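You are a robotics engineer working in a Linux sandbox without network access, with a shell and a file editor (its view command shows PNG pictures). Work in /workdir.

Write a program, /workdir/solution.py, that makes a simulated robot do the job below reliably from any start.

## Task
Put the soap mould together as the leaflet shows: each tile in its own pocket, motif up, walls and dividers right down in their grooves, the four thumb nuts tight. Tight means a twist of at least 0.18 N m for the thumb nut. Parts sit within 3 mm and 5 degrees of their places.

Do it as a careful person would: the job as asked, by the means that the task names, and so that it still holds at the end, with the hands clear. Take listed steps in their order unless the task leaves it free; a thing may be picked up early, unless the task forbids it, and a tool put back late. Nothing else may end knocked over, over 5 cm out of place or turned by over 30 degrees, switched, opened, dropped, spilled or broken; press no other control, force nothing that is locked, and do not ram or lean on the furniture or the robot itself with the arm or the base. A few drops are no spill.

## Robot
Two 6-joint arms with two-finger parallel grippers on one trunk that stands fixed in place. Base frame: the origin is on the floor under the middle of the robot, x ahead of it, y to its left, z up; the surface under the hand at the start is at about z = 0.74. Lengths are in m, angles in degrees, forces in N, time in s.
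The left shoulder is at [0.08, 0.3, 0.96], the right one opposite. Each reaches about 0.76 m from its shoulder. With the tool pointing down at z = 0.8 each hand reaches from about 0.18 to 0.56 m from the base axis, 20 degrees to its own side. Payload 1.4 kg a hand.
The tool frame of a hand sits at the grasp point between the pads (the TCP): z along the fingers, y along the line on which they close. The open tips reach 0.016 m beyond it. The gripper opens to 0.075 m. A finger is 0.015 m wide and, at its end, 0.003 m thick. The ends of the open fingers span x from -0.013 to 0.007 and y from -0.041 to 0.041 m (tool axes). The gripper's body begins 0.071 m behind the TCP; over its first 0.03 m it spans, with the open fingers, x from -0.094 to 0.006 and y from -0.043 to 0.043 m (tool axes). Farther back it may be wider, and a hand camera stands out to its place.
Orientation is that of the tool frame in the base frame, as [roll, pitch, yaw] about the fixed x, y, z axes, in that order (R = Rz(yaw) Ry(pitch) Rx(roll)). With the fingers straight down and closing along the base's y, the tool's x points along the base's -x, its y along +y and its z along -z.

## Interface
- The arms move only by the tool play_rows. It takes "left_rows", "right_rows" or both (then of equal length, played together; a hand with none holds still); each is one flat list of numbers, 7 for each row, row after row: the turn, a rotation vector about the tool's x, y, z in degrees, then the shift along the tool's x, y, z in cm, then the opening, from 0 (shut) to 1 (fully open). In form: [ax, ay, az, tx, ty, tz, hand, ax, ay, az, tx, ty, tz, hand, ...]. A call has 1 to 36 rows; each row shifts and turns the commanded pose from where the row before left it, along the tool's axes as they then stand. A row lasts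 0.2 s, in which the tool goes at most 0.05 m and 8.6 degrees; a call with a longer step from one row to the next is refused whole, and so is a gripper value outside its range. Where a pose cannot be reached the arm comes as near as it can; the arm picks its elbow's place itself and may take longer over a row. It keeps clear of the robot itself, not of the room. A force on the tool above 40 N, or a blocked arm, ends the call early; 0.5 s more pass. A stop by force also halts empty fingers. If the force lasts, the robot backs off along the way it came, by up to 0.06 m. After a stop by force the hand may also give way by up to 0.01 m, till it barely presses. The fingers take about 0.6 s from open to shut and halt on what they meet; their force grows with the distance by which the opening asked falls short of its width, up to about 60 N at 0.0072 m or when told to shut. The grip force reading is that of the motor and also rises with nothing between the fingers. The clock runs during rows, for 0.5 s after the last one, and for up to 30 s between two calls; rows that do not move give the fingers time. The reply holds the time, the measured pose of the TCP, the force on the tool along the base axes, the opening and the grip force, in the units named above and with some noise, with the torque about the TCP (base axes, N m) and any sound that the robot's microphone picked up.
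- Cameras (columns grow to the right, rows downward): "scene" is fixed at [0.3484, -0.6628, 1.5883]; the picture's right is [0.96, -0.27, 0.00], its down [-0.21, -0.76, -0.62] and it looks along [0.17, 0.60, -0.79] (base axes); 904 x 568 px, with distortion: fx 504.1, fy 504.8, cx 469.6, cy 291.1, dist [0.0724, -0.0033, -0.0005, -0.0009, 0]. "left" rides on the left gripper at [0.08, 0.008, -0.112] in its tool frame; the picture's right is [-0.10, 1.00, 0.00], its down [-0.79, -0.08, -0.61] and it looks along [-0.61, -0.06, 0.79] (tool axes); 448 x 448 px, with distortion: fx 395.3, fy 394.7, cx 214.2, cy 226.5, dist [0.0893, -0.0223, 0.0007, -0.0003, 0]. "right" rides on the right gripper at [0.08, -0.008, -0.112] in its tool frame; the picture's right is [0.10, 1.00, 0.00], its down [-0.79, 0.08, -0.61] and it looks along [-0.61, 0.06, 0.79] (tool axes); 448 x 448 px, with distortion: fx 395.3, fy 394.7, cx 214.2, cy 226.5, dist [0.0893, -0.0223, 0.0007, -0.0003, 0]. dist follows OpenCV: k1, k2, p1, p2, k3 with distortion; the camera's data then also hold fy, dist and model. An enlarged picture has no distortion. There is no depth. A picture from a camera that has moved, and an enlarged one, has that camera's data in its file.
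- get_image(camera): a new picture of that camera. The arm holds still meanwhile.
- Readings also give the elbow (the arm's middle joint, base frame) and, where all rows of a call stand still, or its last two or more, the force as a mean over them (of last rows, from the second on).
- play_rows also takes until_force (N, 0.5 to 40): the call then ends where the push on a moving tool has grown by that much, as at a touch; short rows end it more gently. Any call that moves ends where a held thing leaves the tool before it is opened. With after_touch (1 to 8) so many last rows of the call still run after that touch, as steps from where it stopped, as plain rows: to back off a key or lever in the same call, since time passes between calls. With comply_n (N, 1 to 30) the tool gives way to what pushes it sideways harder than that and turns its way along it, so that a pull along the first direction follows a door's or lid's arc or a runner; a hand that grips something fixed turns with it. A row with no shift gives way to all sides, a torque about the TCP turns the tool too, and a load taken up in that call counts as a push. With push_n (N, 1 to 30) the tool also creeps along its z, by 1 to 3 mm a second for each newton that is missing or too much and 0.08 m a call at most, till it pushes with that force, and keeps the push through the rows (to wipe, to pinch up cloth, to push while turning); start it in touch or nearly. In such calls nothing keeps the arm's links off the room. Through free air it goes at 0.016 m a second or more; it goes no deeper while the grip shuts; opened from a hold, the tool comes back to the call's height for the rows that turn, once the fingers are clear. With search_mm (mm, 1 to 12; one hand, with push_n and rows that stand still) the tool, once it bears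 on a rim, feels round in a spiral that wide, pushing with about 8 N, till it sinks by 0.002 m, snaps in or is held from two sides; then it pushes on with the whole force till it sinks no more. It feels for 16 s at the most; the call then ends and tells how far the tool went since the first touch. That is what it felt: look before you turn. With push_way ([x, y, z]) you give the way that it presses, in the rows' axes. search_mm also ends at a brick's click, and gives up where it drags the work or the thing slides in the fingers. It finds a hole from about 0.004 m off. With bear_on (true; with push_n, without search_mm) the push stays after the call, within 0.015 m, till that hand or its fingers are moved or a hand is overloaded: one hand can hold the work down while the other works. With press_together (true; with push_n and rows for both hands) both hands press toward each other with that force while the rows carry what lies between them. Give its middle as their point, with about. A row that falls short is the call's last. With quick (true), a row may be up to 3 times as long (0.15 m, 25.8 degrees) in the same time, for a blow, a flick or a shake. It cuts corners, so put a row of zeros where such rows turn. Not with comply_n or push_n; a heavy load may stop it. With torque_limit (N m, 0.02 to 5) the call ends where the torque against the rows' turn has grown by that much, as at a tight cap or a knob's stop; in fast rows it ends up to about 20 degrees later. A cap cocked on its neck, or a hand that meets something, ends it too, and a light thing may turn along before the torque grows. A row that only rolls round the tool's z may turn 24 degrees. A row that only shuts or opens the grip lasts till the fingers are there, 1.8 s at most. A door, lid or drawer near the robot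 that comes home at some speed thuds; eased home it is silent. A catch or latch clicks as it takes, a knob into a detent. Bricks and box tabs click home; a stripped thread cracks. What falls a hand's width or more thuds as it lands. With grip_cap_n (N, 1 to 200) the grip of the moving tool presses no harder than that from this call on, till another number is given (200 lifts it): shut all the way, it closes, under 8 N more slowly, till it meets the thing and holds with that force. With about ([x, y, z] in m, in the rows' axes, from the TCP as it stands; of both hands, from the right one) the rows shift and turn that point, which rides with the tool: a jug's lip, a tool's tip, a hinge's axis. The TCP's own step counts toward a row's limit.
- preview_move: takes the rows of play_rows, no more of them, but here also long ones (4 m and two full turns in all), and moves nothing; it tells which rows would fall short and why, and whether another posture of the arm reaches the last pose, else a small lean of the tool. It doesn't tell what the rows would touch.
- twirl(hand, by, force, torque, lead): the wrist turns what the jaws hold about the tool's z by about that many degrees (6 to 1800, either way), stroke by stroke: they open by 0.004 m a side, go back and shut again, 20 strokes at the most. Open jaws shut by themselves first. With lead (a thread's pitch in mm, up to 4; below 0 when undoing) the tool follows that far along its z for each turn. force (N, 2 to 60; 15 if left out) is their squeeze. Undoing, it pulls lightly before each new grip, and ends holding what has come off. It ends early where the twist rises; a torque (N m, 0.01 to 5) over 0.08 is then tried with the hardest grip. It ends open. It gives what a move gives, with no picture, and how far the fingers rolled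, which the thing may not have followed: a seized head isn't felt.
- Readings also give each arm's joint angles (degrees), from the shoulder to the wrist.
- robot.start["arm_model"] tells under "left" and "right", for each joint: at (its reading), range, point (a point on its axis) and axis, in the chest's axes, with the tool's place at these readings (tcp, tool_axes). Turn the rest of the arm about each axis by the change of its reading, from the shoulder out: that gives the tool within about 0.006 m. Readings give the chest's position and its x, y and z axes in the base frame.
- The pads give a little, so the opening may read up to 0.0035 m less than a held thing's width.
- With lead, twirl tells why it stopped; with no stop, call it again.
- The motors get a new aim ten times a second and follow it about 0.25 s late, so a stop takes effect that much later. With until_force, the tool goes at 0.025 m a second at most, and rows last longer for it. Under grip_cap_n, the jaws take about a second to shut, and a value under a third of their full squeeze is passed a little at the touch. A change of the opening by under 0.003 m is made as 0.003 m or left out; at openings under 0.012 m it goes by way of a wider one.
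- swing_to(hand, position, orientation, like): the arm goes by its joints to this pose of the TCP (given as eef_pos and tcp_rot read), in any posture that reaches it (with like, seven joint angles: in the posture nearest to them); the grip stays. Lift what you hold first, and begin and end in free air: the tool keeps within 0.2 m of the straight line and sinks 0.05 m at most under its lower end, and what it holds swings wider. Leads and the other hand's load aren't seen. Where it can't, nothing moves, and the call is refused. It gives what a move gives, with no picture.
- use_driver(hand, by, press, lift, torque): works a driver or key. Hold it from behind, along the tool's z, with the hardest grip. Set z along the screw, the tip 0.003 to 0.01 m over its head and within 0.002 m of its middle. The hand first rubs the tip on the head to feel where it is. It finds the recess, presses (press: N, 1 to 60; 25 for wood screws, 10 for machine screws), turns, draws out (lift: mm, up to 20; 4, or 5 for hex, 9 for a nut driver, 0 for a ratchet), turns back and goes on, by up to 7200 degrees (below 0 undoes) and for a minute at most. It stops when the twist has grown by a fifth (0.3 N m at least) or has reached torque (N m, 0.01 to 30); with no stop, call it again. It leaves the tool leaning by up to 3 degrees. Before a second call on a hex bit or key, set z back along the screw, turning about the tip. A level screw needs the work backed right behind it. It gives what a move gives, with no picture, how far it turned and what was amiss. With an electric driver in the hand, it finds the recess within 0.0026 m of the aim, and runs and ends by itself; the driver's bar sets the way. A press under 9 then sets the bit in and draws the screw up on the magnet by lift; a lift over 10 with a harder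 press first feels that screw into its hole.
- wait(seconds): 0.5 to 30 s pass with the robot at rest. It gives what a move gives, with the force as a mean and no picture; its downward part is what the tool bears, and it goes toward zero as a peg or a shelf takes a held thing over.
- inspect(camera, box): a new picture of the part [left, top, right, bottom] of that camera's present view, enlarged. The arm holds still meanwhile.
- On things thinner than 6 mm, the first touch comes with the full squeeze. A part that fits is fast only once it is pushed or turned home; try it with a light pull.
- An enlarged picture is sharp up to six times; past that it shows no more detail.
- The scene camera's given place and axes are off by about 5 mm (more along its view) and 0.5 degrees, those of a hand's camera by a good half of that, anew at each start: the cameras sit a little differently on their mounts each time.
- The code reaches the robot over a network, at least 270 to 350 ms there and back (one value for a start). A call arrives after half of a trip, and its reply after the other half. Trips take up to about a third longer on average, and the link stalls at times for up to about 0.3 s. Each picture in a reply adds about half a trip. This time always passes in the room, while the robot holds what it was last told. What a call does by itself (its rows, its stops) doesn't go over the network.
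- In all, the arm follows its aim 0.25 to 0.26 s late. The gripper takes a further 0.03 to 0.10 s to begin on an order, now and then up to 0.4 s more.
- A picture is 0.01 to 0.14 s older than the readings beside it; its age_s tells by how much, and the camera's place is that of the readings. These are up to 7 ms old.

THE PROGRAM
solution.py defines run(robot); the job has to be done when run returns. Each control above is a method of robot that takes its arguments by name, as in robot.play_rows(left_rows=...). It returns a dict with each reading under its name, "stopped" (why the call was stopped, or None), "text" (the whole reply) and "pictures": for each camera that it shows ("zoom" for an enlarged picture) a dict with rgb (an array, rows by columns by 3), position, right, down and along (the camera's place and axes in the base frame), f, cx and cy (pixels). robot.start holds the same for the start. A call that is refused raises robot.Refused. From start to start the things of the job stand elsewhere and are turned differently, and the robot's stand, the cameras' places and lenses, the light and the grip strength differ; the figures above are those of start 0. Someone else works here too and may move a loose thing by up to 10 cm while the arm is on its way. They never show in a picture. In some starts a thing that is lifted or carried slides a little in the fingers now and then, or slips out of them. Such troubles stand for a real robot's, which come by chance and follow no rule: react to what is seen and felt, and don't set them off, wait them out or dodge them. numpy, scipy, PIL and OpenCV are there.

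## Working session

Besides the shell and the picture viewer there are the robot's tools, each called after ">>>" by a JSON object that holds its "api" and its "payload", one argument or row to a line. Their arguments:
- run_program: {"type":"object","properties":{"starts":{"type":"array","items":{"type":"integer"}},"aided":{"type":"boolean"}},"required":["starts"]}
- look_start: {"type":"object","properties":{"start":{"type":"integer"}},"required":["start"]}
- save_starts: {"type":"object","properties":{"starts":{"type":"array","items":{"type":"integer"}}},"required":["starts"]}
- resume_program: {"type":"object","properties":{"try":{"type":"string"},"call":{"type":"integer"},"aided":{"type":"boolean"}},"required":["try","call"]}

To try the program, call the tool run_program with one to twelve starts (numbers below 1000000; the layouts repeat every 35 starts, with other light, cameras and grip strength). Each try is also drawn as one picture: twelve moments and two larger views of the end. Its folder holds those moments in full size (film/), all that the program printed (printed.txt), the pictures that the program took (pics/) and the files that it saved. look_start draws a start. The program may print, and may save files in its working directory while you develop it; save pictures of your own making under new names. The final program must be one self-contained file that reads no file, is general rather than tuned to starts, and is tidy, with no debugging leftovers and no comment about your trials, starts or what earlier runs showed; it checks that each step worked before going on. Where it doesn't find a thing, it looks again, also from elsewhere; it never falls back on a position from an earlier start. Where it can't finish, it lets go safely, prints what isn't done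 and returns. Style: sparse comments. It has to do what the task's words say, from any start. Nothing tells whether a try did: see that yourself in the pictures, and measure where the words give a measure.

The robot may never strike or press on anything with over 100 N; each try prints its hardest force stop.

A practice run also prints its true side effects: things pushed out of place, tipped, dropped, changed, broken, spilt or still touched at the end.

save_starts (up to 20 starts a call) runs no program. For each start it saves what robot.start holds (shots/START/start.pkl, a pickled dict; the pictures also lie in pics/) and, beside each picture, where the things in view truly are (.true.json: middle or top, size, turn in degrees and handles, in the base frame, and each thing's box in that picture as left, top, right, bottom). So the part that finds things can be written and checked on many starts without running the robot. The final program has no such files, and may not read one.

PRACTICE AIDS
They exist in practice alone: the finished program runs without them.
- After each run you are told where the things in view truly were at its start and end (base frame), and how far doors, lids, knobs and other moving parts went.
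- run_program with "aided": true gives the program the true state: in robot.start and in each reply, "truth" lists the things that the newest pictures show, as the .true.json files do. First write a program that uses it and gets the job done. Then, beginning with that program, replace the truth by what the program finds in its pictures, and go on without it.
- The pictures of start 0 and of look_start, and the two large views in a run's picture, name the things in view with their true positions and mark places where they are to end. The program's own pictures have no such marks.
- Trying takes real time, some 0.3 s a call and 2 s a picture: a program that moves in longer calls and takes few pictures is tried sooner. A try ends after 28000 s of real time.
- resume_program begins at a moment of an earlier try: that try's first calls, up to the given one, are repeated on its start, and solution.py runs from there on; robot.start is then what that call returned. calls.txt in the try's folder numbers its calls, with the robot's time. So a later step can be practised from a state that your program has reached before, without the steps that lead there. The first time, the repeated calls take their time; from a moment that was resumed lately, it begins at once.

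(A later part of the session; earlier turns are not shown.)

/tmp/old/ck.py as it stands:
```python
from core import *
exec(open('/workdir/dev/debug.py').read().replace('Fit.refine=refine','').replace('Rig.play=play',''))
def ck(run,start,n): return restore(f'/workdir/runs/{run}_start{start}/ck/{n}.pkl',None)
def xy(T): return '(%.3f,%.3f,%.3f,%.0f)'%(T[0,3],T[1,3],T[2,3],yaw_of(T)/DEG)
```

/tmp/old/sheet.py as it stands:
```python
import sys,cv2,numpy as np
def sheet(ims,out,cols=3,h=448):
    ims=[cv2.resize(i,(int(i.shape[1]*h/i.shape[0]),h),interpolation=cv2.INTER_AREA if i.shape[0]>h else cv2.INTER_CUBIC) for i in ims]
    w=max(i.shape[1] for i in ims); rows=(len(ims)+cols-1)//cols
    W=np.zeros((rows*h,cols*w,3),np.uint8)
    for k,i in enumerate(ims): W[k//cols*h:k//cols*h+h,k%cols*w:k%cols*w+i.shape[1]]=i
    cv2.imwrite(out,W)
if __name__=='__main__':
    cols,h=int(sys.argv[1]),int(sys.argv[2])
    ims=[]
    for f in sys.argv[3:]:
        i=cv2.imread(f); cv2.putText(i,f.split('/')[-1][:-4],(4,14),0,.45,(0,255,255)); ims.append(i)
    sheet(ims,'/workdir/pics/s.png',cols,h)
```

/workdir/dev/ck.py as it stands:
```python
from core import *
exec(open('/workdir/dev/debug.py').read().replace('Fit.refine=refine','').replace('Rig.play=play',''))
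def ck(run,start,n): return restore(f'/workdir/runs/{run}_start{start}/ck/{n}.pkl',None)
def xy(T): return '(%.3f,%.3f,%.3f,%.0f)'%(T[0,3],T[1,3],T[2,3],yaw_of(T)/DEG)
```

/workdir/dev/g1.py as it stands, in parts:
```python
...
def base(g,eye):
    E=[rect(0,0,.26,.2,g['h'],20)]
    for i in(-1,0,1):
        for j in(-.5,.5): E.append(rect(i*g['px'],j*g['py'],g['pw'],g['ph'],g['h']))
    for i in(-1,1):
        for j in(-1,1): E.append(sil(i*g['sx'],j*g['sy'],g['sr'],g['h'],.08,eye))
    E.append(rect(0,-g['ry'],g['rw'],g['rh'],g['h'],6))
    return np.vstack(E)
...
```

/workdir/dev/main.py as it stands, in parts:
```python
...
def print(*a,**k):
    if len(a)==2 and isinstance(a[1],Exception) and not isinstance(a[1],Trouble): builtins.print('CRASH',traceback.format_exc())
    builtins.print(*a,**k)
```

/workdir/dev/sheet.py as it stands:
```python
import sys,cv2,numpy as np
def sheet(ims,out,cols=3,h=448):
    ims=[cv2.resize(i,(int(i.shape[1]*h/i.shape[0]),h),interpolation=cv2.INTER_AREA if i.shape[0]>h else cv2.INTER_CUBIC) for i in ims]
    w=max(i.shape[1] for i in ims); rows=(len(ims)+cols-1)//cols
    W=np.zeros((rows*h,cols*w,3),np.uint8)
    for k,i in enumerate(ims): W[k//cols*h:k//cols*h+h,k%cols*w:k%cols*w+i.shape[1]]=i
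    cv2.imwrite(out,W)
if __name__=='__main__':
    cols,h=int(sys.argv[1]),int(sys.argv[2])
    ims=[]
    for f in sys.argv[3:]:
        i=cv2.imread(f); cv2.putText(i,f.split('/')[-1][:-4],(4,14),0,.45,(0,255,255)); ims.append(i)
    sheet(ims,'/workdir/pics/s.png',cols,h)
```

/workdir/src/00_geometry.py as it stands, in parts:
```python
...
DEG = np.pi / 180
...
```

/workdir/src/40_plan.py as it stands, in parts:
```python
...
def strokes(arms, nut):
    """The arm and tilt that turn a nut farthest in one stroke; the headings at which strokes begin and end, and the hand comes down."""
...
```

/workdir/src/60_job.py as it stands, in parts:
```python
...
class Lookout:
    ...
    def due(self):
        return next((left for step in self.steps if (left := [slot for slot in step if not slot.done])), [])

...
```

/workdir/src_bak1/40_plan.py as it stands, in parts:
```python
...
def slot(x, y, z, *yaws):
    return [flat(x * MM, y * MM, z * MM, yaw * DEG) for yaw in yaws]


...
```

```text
[1075 2665s]   twist True 0.45 [-0.24, -0.22, 0.05] w 24.1 51.6
[1076 2672s]   twist True 0.45 [0.1, 0.05, 0.0] w 24.1 52.4
[1077 2679s]   twist True 0.45 [0.03, 0.13, 0.13] w 24.1 52.4
[1078 2690s]   twist True 0.45 [-0.02, -0.18, 0.49] w 23.5 52.5
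The mould is put together.
[1082 2696s] END 19 done; MB 253 cpu 188
                                                                                                                                                                                                                                                                                                                                                                                                                                                                                                                                                                                                                                                                                                                                                                                                                                                                                                                                                                                                                                                                                                                                                                                                                                                                                                                                                                                                                                                                                                                                                                                                                                                                                                                                                                                                                                                                                                                                                                                                                                                                                                                                                                                    .

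start 243: the program ran to its end; ended at 1988 s after 1011 calls; force stops 0; side effects: none; picture: runs/063_start243/film.png
truly, at the start (base frame, m): mould base middle [0.475, 0.037, 0.786], turned -98.0 degrees; pink motif tile middle [0.427, -0.31, 0.747], turned -152.0 degrees; yellow motif tile middle [0.283, -0.361, 0.747], turned -42.0 degrees; teal motif tile middle [0.398, -0.187, 0.747], turned -67.0 degrees; purple motif tile middle [0.305, -0.169, 0.747], turned -1.0 degrees; orange motif tile middle [0.479, -0.439, 0.747], turned 92.0 degrees; blue motif tile middle [0.308, -0.261, 0.747], turned 6.0 degrees; long wall middle [0.277, 0.321, 0.765], turned -93.0 degrees; end wall middle [0.399, 0.333, 0.765], turned 88.0 degrees; cross divider middle [0.578, 0.297, 0.771], turned -100.0 degrees; clamp bar middle [0.545, -0.235, 0.745], turned 77.0 degrees; long wall middle [0.348, 0.342, 0.765], turned 85.0 degrees; end wall middle [0.462, 0.356, 0.765], turned -71.0 degrees; cross divider middle [0.618, 0.29, 0.771], turned -100.0 degrees; clamp bar middle [0.644, -0.17, 0.745], turned 94.0 degrees; long divider middle [0.539, 0.304, 0.771], turned -100.0 degrees
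truly, at the end (base frame, m): mould base middle [0.435, 0.015, 0.786], turned -89.0 degrees; pink motif tile middle [0.473, 0.073, 0.762], turned -89.0 degrees; yellow motif tile middle [0.474, 0.016, 0.762], turned -89.0 degrees; teal motif tile middle [0.474, -0.041, 0.762], turned -89.0 degrees; purple motif tile middle [0.396, 0.071, 0.762], turned -89.0 degrees; orange motif tile middle [0.396, 0.015, 0.762], turned 91.0 degrees; blue motif tile middle [0.397, -0.043, 0.762], turned 91.0 degrees; long wall middle [0.519, 0.017, 0.785], turned 91.0 degrees; end wall middle [0.437, -0.074, 0.785], turned 1.0 degrees; cross divider middle [0.436, 0.043, 0.785], turned -179.0 degrees; clamp bar middle [0.437, -0.088, 0.815], turned 1.0 degrees; long wall middle [0.351, 0.014, 0.785], turned -89.0 degrees; end wall middle [0.433, 0.104, 0.785], turned -179.0 degrees; cross divider middle [0.437, -0.014, 0.785], turned -179.0 degrees; clamp bar middle [0.434, 0.119, 0.815], turned -179.0 degrees; long divider middle [0.436, 0.015, 0.785], turned 91.0 degrees
, -0.02, 0.03] w 23.6 56.4
[1000 2707s]   twist True 0.45 [-0.04, 0.18, 0.06] w 23.5 56.0
[1003 2712s]  fit follow_nut 0.56/532 base 0.79/22 [ 0.5  0.3  0.   0.   0.  -0. ] [-0.  -0.  -0.1 -0.   0.  -0. ]
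[1006 2723s]   twist True 0.45 [-0.22, 0.3, 0.14] w 24.4 55.9
[1007 2732s]   twist True 0.45 [-0.05, 0.25, 0.47] w 23.4 55.9
The mould is put together.
[1011 2738s] END 19 done; MB 291 cpu 176
                                                                                                                                                                                                                                                                                                                                                                                                                                                                                                                                                                                                                                                                                                                                                                                                                                                                                                                                                                                                                                                                                                                                                                                                                                                                                                                                                                                                                                                                                                                                                                                                                                                                                                                                                                                                                                                                                                                                                                                                                                                                                                                                                                                    .

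start 244: the program ran to its end; ended at 2023 s after 1036 calls; force stops 0; side effects: none; picture: runs/063_start244/film.png
truly, at the start (base frame, m): mould base middle [0.497, 0.056, 0.786], turned -6.0 degrees; pink motif tile middle [0.402, -0.261, 0.747], turned -80.0 degrees; yellow motif tile middle [0.308, -0.478, 0.747], turned 47.0 degrees; teal motif tile middle [0.499, -0.105, 0.747], turned -79.0 degrees; purple motif tile middle [0.291, -0.171, 0.747], turned -160.0 degrees; orange motif tile middle [0.343, -0.381, 0.747], turned -60.0 degrees; blue motif tile middle [0.306, -0.277, 0.747], turned -27.0 degrees; long wall middle [0.274, 0.357, 0.765], turned -87.0 degrees; end wall middle [0.359, 0.277, 0.765], turned 85.0 degrees; cross divider middle [0.557, 0.285, 0.771], turned -121.0 degrees; clamp bar middle [0.502, -0.317, 0.745], turned -96.0 degrees; long wall middle [0.315, 0.362, 0.765], turned 90.0 degrees; end wall middle [0.419, 0.305, 0.765], turned -88.0 degrees; cross divider middle [0.591, 0.264, 0.771], turned -121.0 degrees; clamp bar middle [0.652, -0.314, 0.745], turned -165.0 degrees; long divider middle [0.523, 0.306, 0.771], turned -121.0 degrees
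truly, at the end (base frame, m): mould base middle [0.422, 0.001, 0.786], turned -4.0 degrees; pink motif tile middle [0.368, 0.044, 0.762], turned -4.0 degrees; yellow motif tile middle [0.424, 0.04, 0.762], turned 176.0 degrees; teal motif tile middle [0.482, 0.036, 0.762], turned -4.0 degrees; purple motif tile middle [0.362, -0.033, 0.762], turned -4.0 degrees; orange motif tile middle [0.419, -0.037, 0.762], turned -4.0 degrees; blue motif tile middle [0.476, -0.041, 0.762], turned -4.0 degrees; long wall middle [0.417, -0.083, 0.785], turned -4.0 degrees; end wall middle [0.511, -0.005, 0.785], turned 86.0 degrees; cross divider middle [0.393, 0.004, 0.785], turned 86.0 degrees; clamp bar middle [0.318, 0.01, 0.815], turned -94.0 degrees; long wall middle [0.428, 0.084, 0.785], turned 176.0 degrees; end wall middle [0.334, 0.007, 0.785], turned -94.0 degrees; cross divider middle [0.45, 0.0, 0.785], turned 86.0 degrees; clamp bar middle [0.524, -0.006, 0.815], turned -94.0 degrees; long divider middle [0.422, 0.001, 0.785], turned 176.0 degrees
rew by the amount asked; the commanded pose is now the measured one
[1032 2785s] TEXT ["right joints allow a turn about the tool's z of: [40.0, -30.0]", 'stopped in row 8 (right hand): the torque grew by the amount asked; the commanded pose is now the measured one']
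[1032 2785s]   twist True 0.45 [0.15, -0.25, 0.03] w 23.8 51.8
The mould is put together.
[1036 2792s] END 19 done; MB 249 cpu 164
                                                                                                                                                                                                                                                                                                                                                                                                                                                                                                                                                                                                                                                                                                                                                                                                                                                                                                                                                                                                                                                                                                                                                                                                                                                                                                                                                                                                                                                                                                                                                                                                                                                                                                                                                                                                                                                                                                                                                                                                                                                                                                                                                                                    .

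start 245: the program ran to its end; ended at 2150 s after 1054 calls; force stops 0; side effects: none; picture: runs/063_start245/film.png
truly, at the start (base frame, m): mould base middle [0.473, 0.01, 0.786], turned -91.0 degrees; pink motif tile middle [0.427, -0.271, 0.747], turned -91.0 degrees; yellow motif tile middle [0.348, -0.412, 0.747], turned 116.0 degrees; teal motif tile middle [0.441, -0.185, 0.747], turned 20.0 degrees; purple motif tile middle [0.351, -0.167, 0.747], turned -99.0 degrees; orange motif tile middle [0.467, -0.384, 0.747], turned -172.0 degrees; blue motif tile middle [0.33, -0.288, 0.747], turned -3.0 degrees; long wall middle [0.342, 0.332, 0.765], turned -92.0 degrees; end wall middle [0.45, 0.329, 0.765], turned 86.0 degrees; cross divider middle [0.592, 0.322, 0.771], turned -95.0 degrees; clamp bar middle [0.564, -0.263, 0.745], turned -89.0 degrees; long wall middle [0.399, 0.298, 0.765], turned 87.0 degrees; end wall middle [0.494, 0.348, 0.765], turned -97.0 degrees; cross divider middle [0.632, 0.319, 0.771], turned -95.0 degrees; clamp bar middle [0.672, -0.072, 0.745], turned 79.0 degrees; long divider middle [0.553, 0.325, 0.771], turned -95.0 degrees
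truly, at the end (base frame, m): mould base middle [0.457, 0.019, 0.786], turned -85.0 degrees; pink motif tile middle [0.491, 0.08, 0.762], turned -85.0 degrees; yellow motif tile middle [0.495, 0.023, 0.762], turned 95.0 degrees; teal motif tile middle [0.5, -0.034, 0.762], turned -85.0 degrees; purple motif tile middle [0.414, 0.073, 0.762], turned -85.0 degrees; orange motif tile middle [0.419, 0.015, 0.762], turned -85.0 degrees; blue motif tile middle [0.424, -0.042, 0.762], turned 95.0 degrees; long wall middle [0.541, 0.026, 0.785], turned 95.0 degrees; end wall middle [0.449, 0.107, 0.785], turned -175.0 degrees; cross divider middle [0.455, 0.046, 0.785], turned -175.0 degrees; clamp bar middle [0.468, -0.084, 0.815], turned 5.0 degrees; long wall middle [0.374, 0.011, 0.785], turned -85.0 degrees; end wall middle [0.465, -0.07, 0.785], turned 5.0 degrees; cross divider middle [0.46, -0.01, 0.785], turned -175.0 degrees; clamp bar middle [0.448, 0.122, 0.815], turned 5.0 degrees; long divider middle [0.457, 0.017, 0.785], turned -85.0 degrees
ew by the amount asked; the commanded pose is now the measured one
[1050 2857s] TEXT ["right joints allow a turn about the tool's z of: [210.0, -30.0]", 'stopped in row 8 (right hand): the torque grew by the amount asked; the commanded pose is now the measured one']
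[1050 2857s]   twist True 0.45 [-0.06, 0.13, -0.1] w 23.2 60.5
The mould is put together.
[1054 2864s] END 19 done; MB 230 cpu 223
                                                                                                                                                                                                                                                                                                                                                                                                                                                                                                                                                                                                                                                                                                                                                                                                                                                                                                                                                                                                                                                                                                                                                                                                                                                                                                                                                                                                                                                                                                                                                                                                                                                                                                                                                                                                                                                                                                                                                                                                                                                                                                                                                                                    .

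start 246: the program ran to its end; ended at 2082 s after 1067 calls; force stops 0; side effects: none; picture: runs/063_start246/film.png
truly, at the start (base frame, m): mould base middle [0.468, -0.07, 0.786], turned -98.0 degrees; pink motif tile middle [0.427, -0.388, 0.747], turned -16.0 degrees; yellow motif tile middle [0.309, -0.552, 0.747], turned -43.0 degrees; teal motif tile middle [0.44, -0.258, 0.747], turned -90.0 degrees; purple motif tile middle [0.297, -0.284, 0.747], turned -112.0 degrees; orange motif tile middle [0.409, -0.545, 0.747], turned 178.0 degrees; blue motif tile middle [0.312, -0.399, 0.747], turned -20.0 degrees; long wall middle [0.284, 0.182, 0.765], turned -98.0 degrees; end wall middle [0.4, 0.251, 0.765], turned 88.0 degrees; cross divider middle [0.589, 0.23, 0.771], turned -107.0 degrees; clamp bar middle [0.546, -0.376, 0.745], turned 83.0 degrees; long wall middle [0.342, 0.226, 0.765], turned 86.0 degrees; end wall middle [0.463, 0.218, 0.765], turned -85.0 degrees; cross divider middle [0.627, 0.218, 0.771], turned -107.0 degrees; clamp bar middle [0.657, -0.204, 0.745], turned -83.0 degrees; long divider middle [0.551, 0.241, 0.771], turned -107.0 degrees
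truly, at the end (base frame, m): mould base middle [0.431, -0.042, 0.786], turned -89.0 degrees; pink motif tile middle [0.469, 0.016, 0.762], turned -89.0 degrees; yellow motif tile middle [0.47, -0.041, 0.762], turned 91.0 degrees; teal motif tile middle [0.471, -0.098, 0.762], turned -88.0 degrees; long wall middle [0.348, -0.044, 0.785], turned -89.0 degrees; end wall middle [0.43, 0.047, 0.785], turned -179.0 degrees; cross divider middle [0.433, -0.071, 0.785], turned 1.0 degrees; clamp bar middle [0.435, -0.146, 0.815], turned -179.0 degrees; long wall middle [0.515, -0.041, 0.785], turned 91.0 degrees; end wall middle [0.434, -0.132, 0.785], turned 1.0 degrees; cross divider middle [0.432, -0.014, 0.785], turned 1.0 degrees; clamp bar middle [0.429, 0.061, 0.815], turned 1.0 degrees; long divider middle [0.432, -0.043, 0.785], turned -89.0 degrees; thumb nut middle [0.346, 0.06, 0.827], turned -61.0 degrees; thumb nut middle [0.513, 0.064, 0.827], turned 27.0 degrees; thumb nut middle [0.517, -0.144, 0.827], turned 152.0 degrees
w by the amount asked; the commanded pose is now the measured one
[1063 2750s] TEXT ["right joints allow a turn about the tool's z of: [10.0, -230.0]", 'stopped in row 8 (right hand): the torque grew by the amount asked; the commanded pose is now the measured one']
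[1063 2750s]   twist True 0.45 [-0.02, 0.26, -0.06] w 23.3 54.9
The mould is put together.
[1067 2757s] END 19 done; MB 207 cpu 202
                                                                                                                                                                                                                                                                                                                                                                                                                                                                                                                                                                                                                                                                                                                                                                                                                                                                                                                                                                                                                                                                                                                                                                                                                                                                                                                                                                                                                                                                                                                                                                                                                                                                                                                                                                                                                                                                                                                                                                                                                                                                                                                                                                                    .

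start 247: the program ran to its end; ended at 1555 s after 794 calls; force stops 0; side effects: none; picture: runs/063_start247/film.png
truly, at the start (base frame, m): mould base middle [0.523, 0.044, 0.786], turned -90.0 degrees; pink motif tile middle [0.43, -0.283, 0.747], turned -118.0 degrees; yellow motif tile middle [0.34, -0.407, 0.747], turned 48.0 degrees; teal motif tile middle [0.46, -0.188, 0.747], turned 12.0 degrees; purple motif tile middle [0.355, -0.142, 0.747], turned 133.0 degrees; orange motif tile middle [0.479, -0.412, 0.747], turned 15.0 degrees; blue motif tile middle [0.33, -0.282, 0.747], turned -28.0 degrees; long wall middle [0.349, 0.406, 0.765], turned -92.0 degrees; end wall middle [0.539, 0.367, 0.765], turned 93.0 degrees; cross divider middle [0.648, 0.276, 0.771], turned -114.0 degrees; clamp bar middle [0.546, -0.245, 0.745], turned -94.0 degrees; long wall middle [0.404, 0.312, 0.765], turned 88.0 degrees; end wall middle [0.455, 0.289, 0.765], turned -87.0 degrees; cross divider middle [0.685, 0.26, 0.771], turned -114.0 degrees; clamp bar middle [0.665, -0.203, 0.745], turned -78.0 degrees; long divider middle [0.612, 0.293, 0.771], turned -114.0 degrees
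truly, at the end (base frame, m): mould base middle [0.423, 0.004, 0.786], turned -96.0 degrees; pink motif tile middle [0.467, 0.057, 0.762], turned -96.0 degrees; yellow motif tile middle [0.461, 0.001, 0.762], turned 84.0 degrees; teal motif tile middle [0.455, -0.056, 0.762], turned 84.0 degrees; purple motif tile middle [0.39, 0.065, 0.762], turned 84.0 degrees; orange motif tile middle [0.385, 0.008, 0.762], turned 84.0 degrees; blue motif tile middle [0.379, -0.049, 0.762], turned -96.0 degrees; long wall middle [0.506, -0.004, 0.785], turned 84.0 degrees; end wall middle [0.432, 0.093, 0.785], turned 174.0 degrees; cross divider middle [0.427, 0.033, 0.785], turned 174.0 degrees; clamp bar middle [0.413, -0.1, 0.815], turned -6.0 degrees; long wall middle [0.34, 0.014, 0.785], turned -96.0 degrees; end wall middle [0.414, -0.084, 0.785], turned -6.0 degrees; cross divider middle [0.421, -0.024, 0.785], turned 174.0 degrees; clamp bar middle [0.435, 0.109, 0.815], turned 174.0 degrees; long divider middle [0.423, 0.005, 0.785], turned 84.0 degrees
93 1807s] > bring nut(0.507,0.102,0.822,0) slot nut
[793 1807s] > draw_near nut(0.507,0.102,0.822,0)
[793 1807s] > bring nut(0.507,0.102,0.822,0) slot nut
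[793 1807s] > draw_near nut(0.507,0.102,0.822,0)
Trouble: no hand can bring the nut to its place
[793 1807s] > recover
Not done: nut is not in its place; nut is not in its place; nut is not in its place
[794 1822s] END 16 done; MB 262 cpu 207
                                                                                                                                                                                                                                                                                                                                                                                                                                                                                                                                                                                                                                                                                                                                                                                                                                                                                                                                                                                                                                                                                                                                                                                                                                                                                                                                                                                                                                                                                                                                                                                                                                                                                                                                                                                                                                                                                                                                                                                                                                                                                                                                                                                    .

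start 248: the program ran to its end; ended at 2123 s after 1099 calls; force stops 0; side effects: none; picture: runs/063_start248/film.png
truly, at the start (base frame, m): mould base middle [0.63, -0.091, 0.786], turned -146.0 degrees; pink motif tile middle [0.498, -0.418, 0.747], turned 82.0 degrees; yellow motif tile middle [0.423, -0.521, 0.747], turned -168.0 degrees; teal motif tile middle [0.512, -0.315, 0.747], turned -91.0 degrees; purple motif tile middle [0.416, -0.299, 0.747], turned -74.0 degrees; orange motif tile middle [0.512, -0.511, 0.747], turned -99.0 degrees; blue motif tile middle [0.378, -0.392, 0.747], turned -103.0 degrees; long wall middle [0.371, 0.293, 0.765], turned -84.0 degrees; end wall middle [0.498, 0.21, 0.765], turned 93.0 degrees; cross divider middle [0.657, 0.198, 0.771], turned -94.0 degrees; clamp bar middle [0.604, -0.379, 0.745], turned -99.0 degrees; long wall middle [0.434, 0.19, 0.765], turned 93.0 degrees; end wall middle [0.54, 0.174, 0.765], turned -88.0 degrees; cross divider middle [0.696, 0.195, 0.771], turned -94.0 degrees; clamp bar middle [0.775, -0.339, 0.745], turned 9.0 degrees; long divider middle [0.617, 0.201, 0.771], turned -94.0 degrees
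truly, at the end (base frame, m): mould base middle [0.433, -0.059, 0.786], turned -89.0 degrees; pink motif tile middle [0.471, -0.001, 0.762], turned 91.0 degrees; yellow motif tile middle [0.472, -0.057, 0.762], turned -89.0 degrees; teal motif tile middle [0.472, -0.115, 0.762], turned -89.0 degrees; purple motif tile middle [0.393, -0.002, 0.762], turned -89.0 degrees; orange motif tile middle [0.394, -0.059, 0.762], turned -89.0 degrees; blue motif tile middle [0.395, -0.116, 0.762], turned -89.0 degrees; long wall middle [0.349, -0.059, 0.785], turned -89.0 degrees; end wall middle [0.433, 0.03, 0.785], turned -180.0 degrees; cross divider middle [0.435, -0.087, 0.785], turned 0.0 degrees; clamp bar middle [0.436, -0.163, 0.815], turned -179.0 degrees; long wall middle [0.517, -0.058, 0.785], turned 91.0 degrees; end wall middle [0.434, -0.148, 0.785], turned 0.0 degrees; cross divider middle [0.434, -0.03, 0.785], turned -179.0 degrees; clamp bar middle [0.433, 0.045, 0.815], turned 1.0 degrees; long divider middle [0.434, -0.059, 0.785], turned -90.0 degrees
0.01] w 23.7 52.2
[1091 2719s]   twist True 0.45 [-0.02, -0.33, 0.07] w 23.7 52.3
[1092 2728s]   twist True 0.45 [0.05, 0.12, 0.03] w 23.4 52.3
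[1093 2736s]   twist True 0.45 [0.04, 0.0, 0.04] w 23.4 51.8
[1094 2744s]   twist True 0.45 [-0.02, 0.14, 0.04] w 23.4 52.0
[1095 2754s]   twist True 0.45 [0.11, 0.18, 0.45] w 23.4 52.0
The mould is put together.
[1099 2761s] END 19 done; MB 242 cpu 190
                                                                                                                                                                                                                                                                                                                                                                                                                                                                                                                                                                                                                                                                                                                                                                                                                                                                                                                                                                                                                                                                                                                                                                                                                                                                                                                                                                                                                                                                                                                                                                                                                                                                                                                                                                                                                                                                                                                                                                                                                                                                                                                                                                                    .

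start 249: the program ran to its end; ended at 1969 s after 1018 calls; force stops 0; side effects: none; picture: runs/063_start249/film.png
truly, at the start (base frame, m): mould base middle [0.473, -0.028, 0.786], turned 54.0 degrees; pink motif tile middle [0.419, -0.416, 0.747], turned -164.0 degrees; yellow motif tile middle [0.282, -0.407, 0.747], turned 72.0 degrees; teal motif tile middle [0.353, -0.277, 0.747], turned -85.0 degrees; purple motif tile middle [0.264, -0.189, 0.747], turned -89.0 degrees; orange motif tile middle [0.384, -0.511, 0.747], turned -80.0 degrees; blue motif tile middle [0.245, -0.292, 0.747], turned -67.0 degrees; long wall middle [0.23, 0.234, 0.765], turned -81.0 degrees; end wall middle [0.438, 0.235, 0.765], turned 82.0 degrees; cross divider middle [0.583, 0.267, 0.771], turned -110.0 degrees; clamp bar middle [0.537, -0.253, 0.745], turned -6.0 degrees; long wall middle [0.303, 0.294, 0.765], turned 90.0 degrees; end wall middle [0.37, 0.287, 0.765], turned -92.0 degrees; cross divider middle [0.62, 0.253, 0.771], turned -110.0 degrees; clamp bar middle [0.645, -0.406, 0.745], turned -157.0 degrees; long divider middle [0.545, 0.28, 0.771], turned -110.0 degrees
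truly, at the end (base frame, m): mould base middle [0.441, -0.016, 0.786], turned 89.0 degrees; teal motif tile middle [0.403, 0.043, 0.762], turned -91.0 degrees; purple motif tile middle [0.479, -0.074, 0.762], turned -91.0 degrees; blue motif tile middle [0.481, 0.041, 0.762], turned 89.0 degrees; long wall middle [0.525, -0.017, 0.785], turned 89.0 degrees; end wall middle [0.44, -0.105, 0.785], turned -1.0 degrees; cross divider middle [0.442, 0.012, 0.785], turned 179.0 degrees; clamp bar middle [0.44, -0.119, 0.815], turned -1.0 degrees; long wall middle [0.357, -0.014, 0.785], turned -91.0 degrees; end wall middle [0.444, 0.074, 0.785], turned 179.0 degrees; cross divider middle [0.441, -0.044, 0.785], turned 179.0 degrees; clamp bar middle [0.443, 0.087, 0.815], turned 179.0 degrees; long divider middle [0.442, -0.016, 0.785], turned 89.0 degrees; thumb nut middle [0.356, -0.118, 0.827], turned -6.0 degrees; thumb nut middle [0.527, 0.087, 0.827], turned 43.0 degrees; thumb nut middle [0.36, 0.09, 0.827], turned -139.0 degrees
base 0.78/359 [-0.1 -0.1  0.   0.   0.  -0.1] [-0.   0.  -0.  -0.1 -0.1  0. ]
[1011 2621s]   twist True 0.45 [-0.1, 0.29, 0.04] w 23.8 56.8
[1012 2629s]   twist True 0.45 [-0.01, -0.09, 0.0] w 23.5 57.0
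[1013 2637s]   twist True 0.45 [-0.23, -0.12, 0.13] w 23.5 56.3
[1014 2650s]   twist True 0.45 [0.16, -0.15, 0.49] w 23.5 56.5
The mould is put together.
[1018 2656s] END 19 done; MB 220 cpu 167
                                                                                                                                                                                                                                                                                                                                                                                                                                                                                                                                                                                                                                                                                                                                                                                                                                                                                                                                                                                                                                                                                                                                                                                                                                                                                                                                                                                                                                                                                                                                                                                                                                                                                                                                                                                                                                                                                                                                                                                                                                                                                                                                                                                    .
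```

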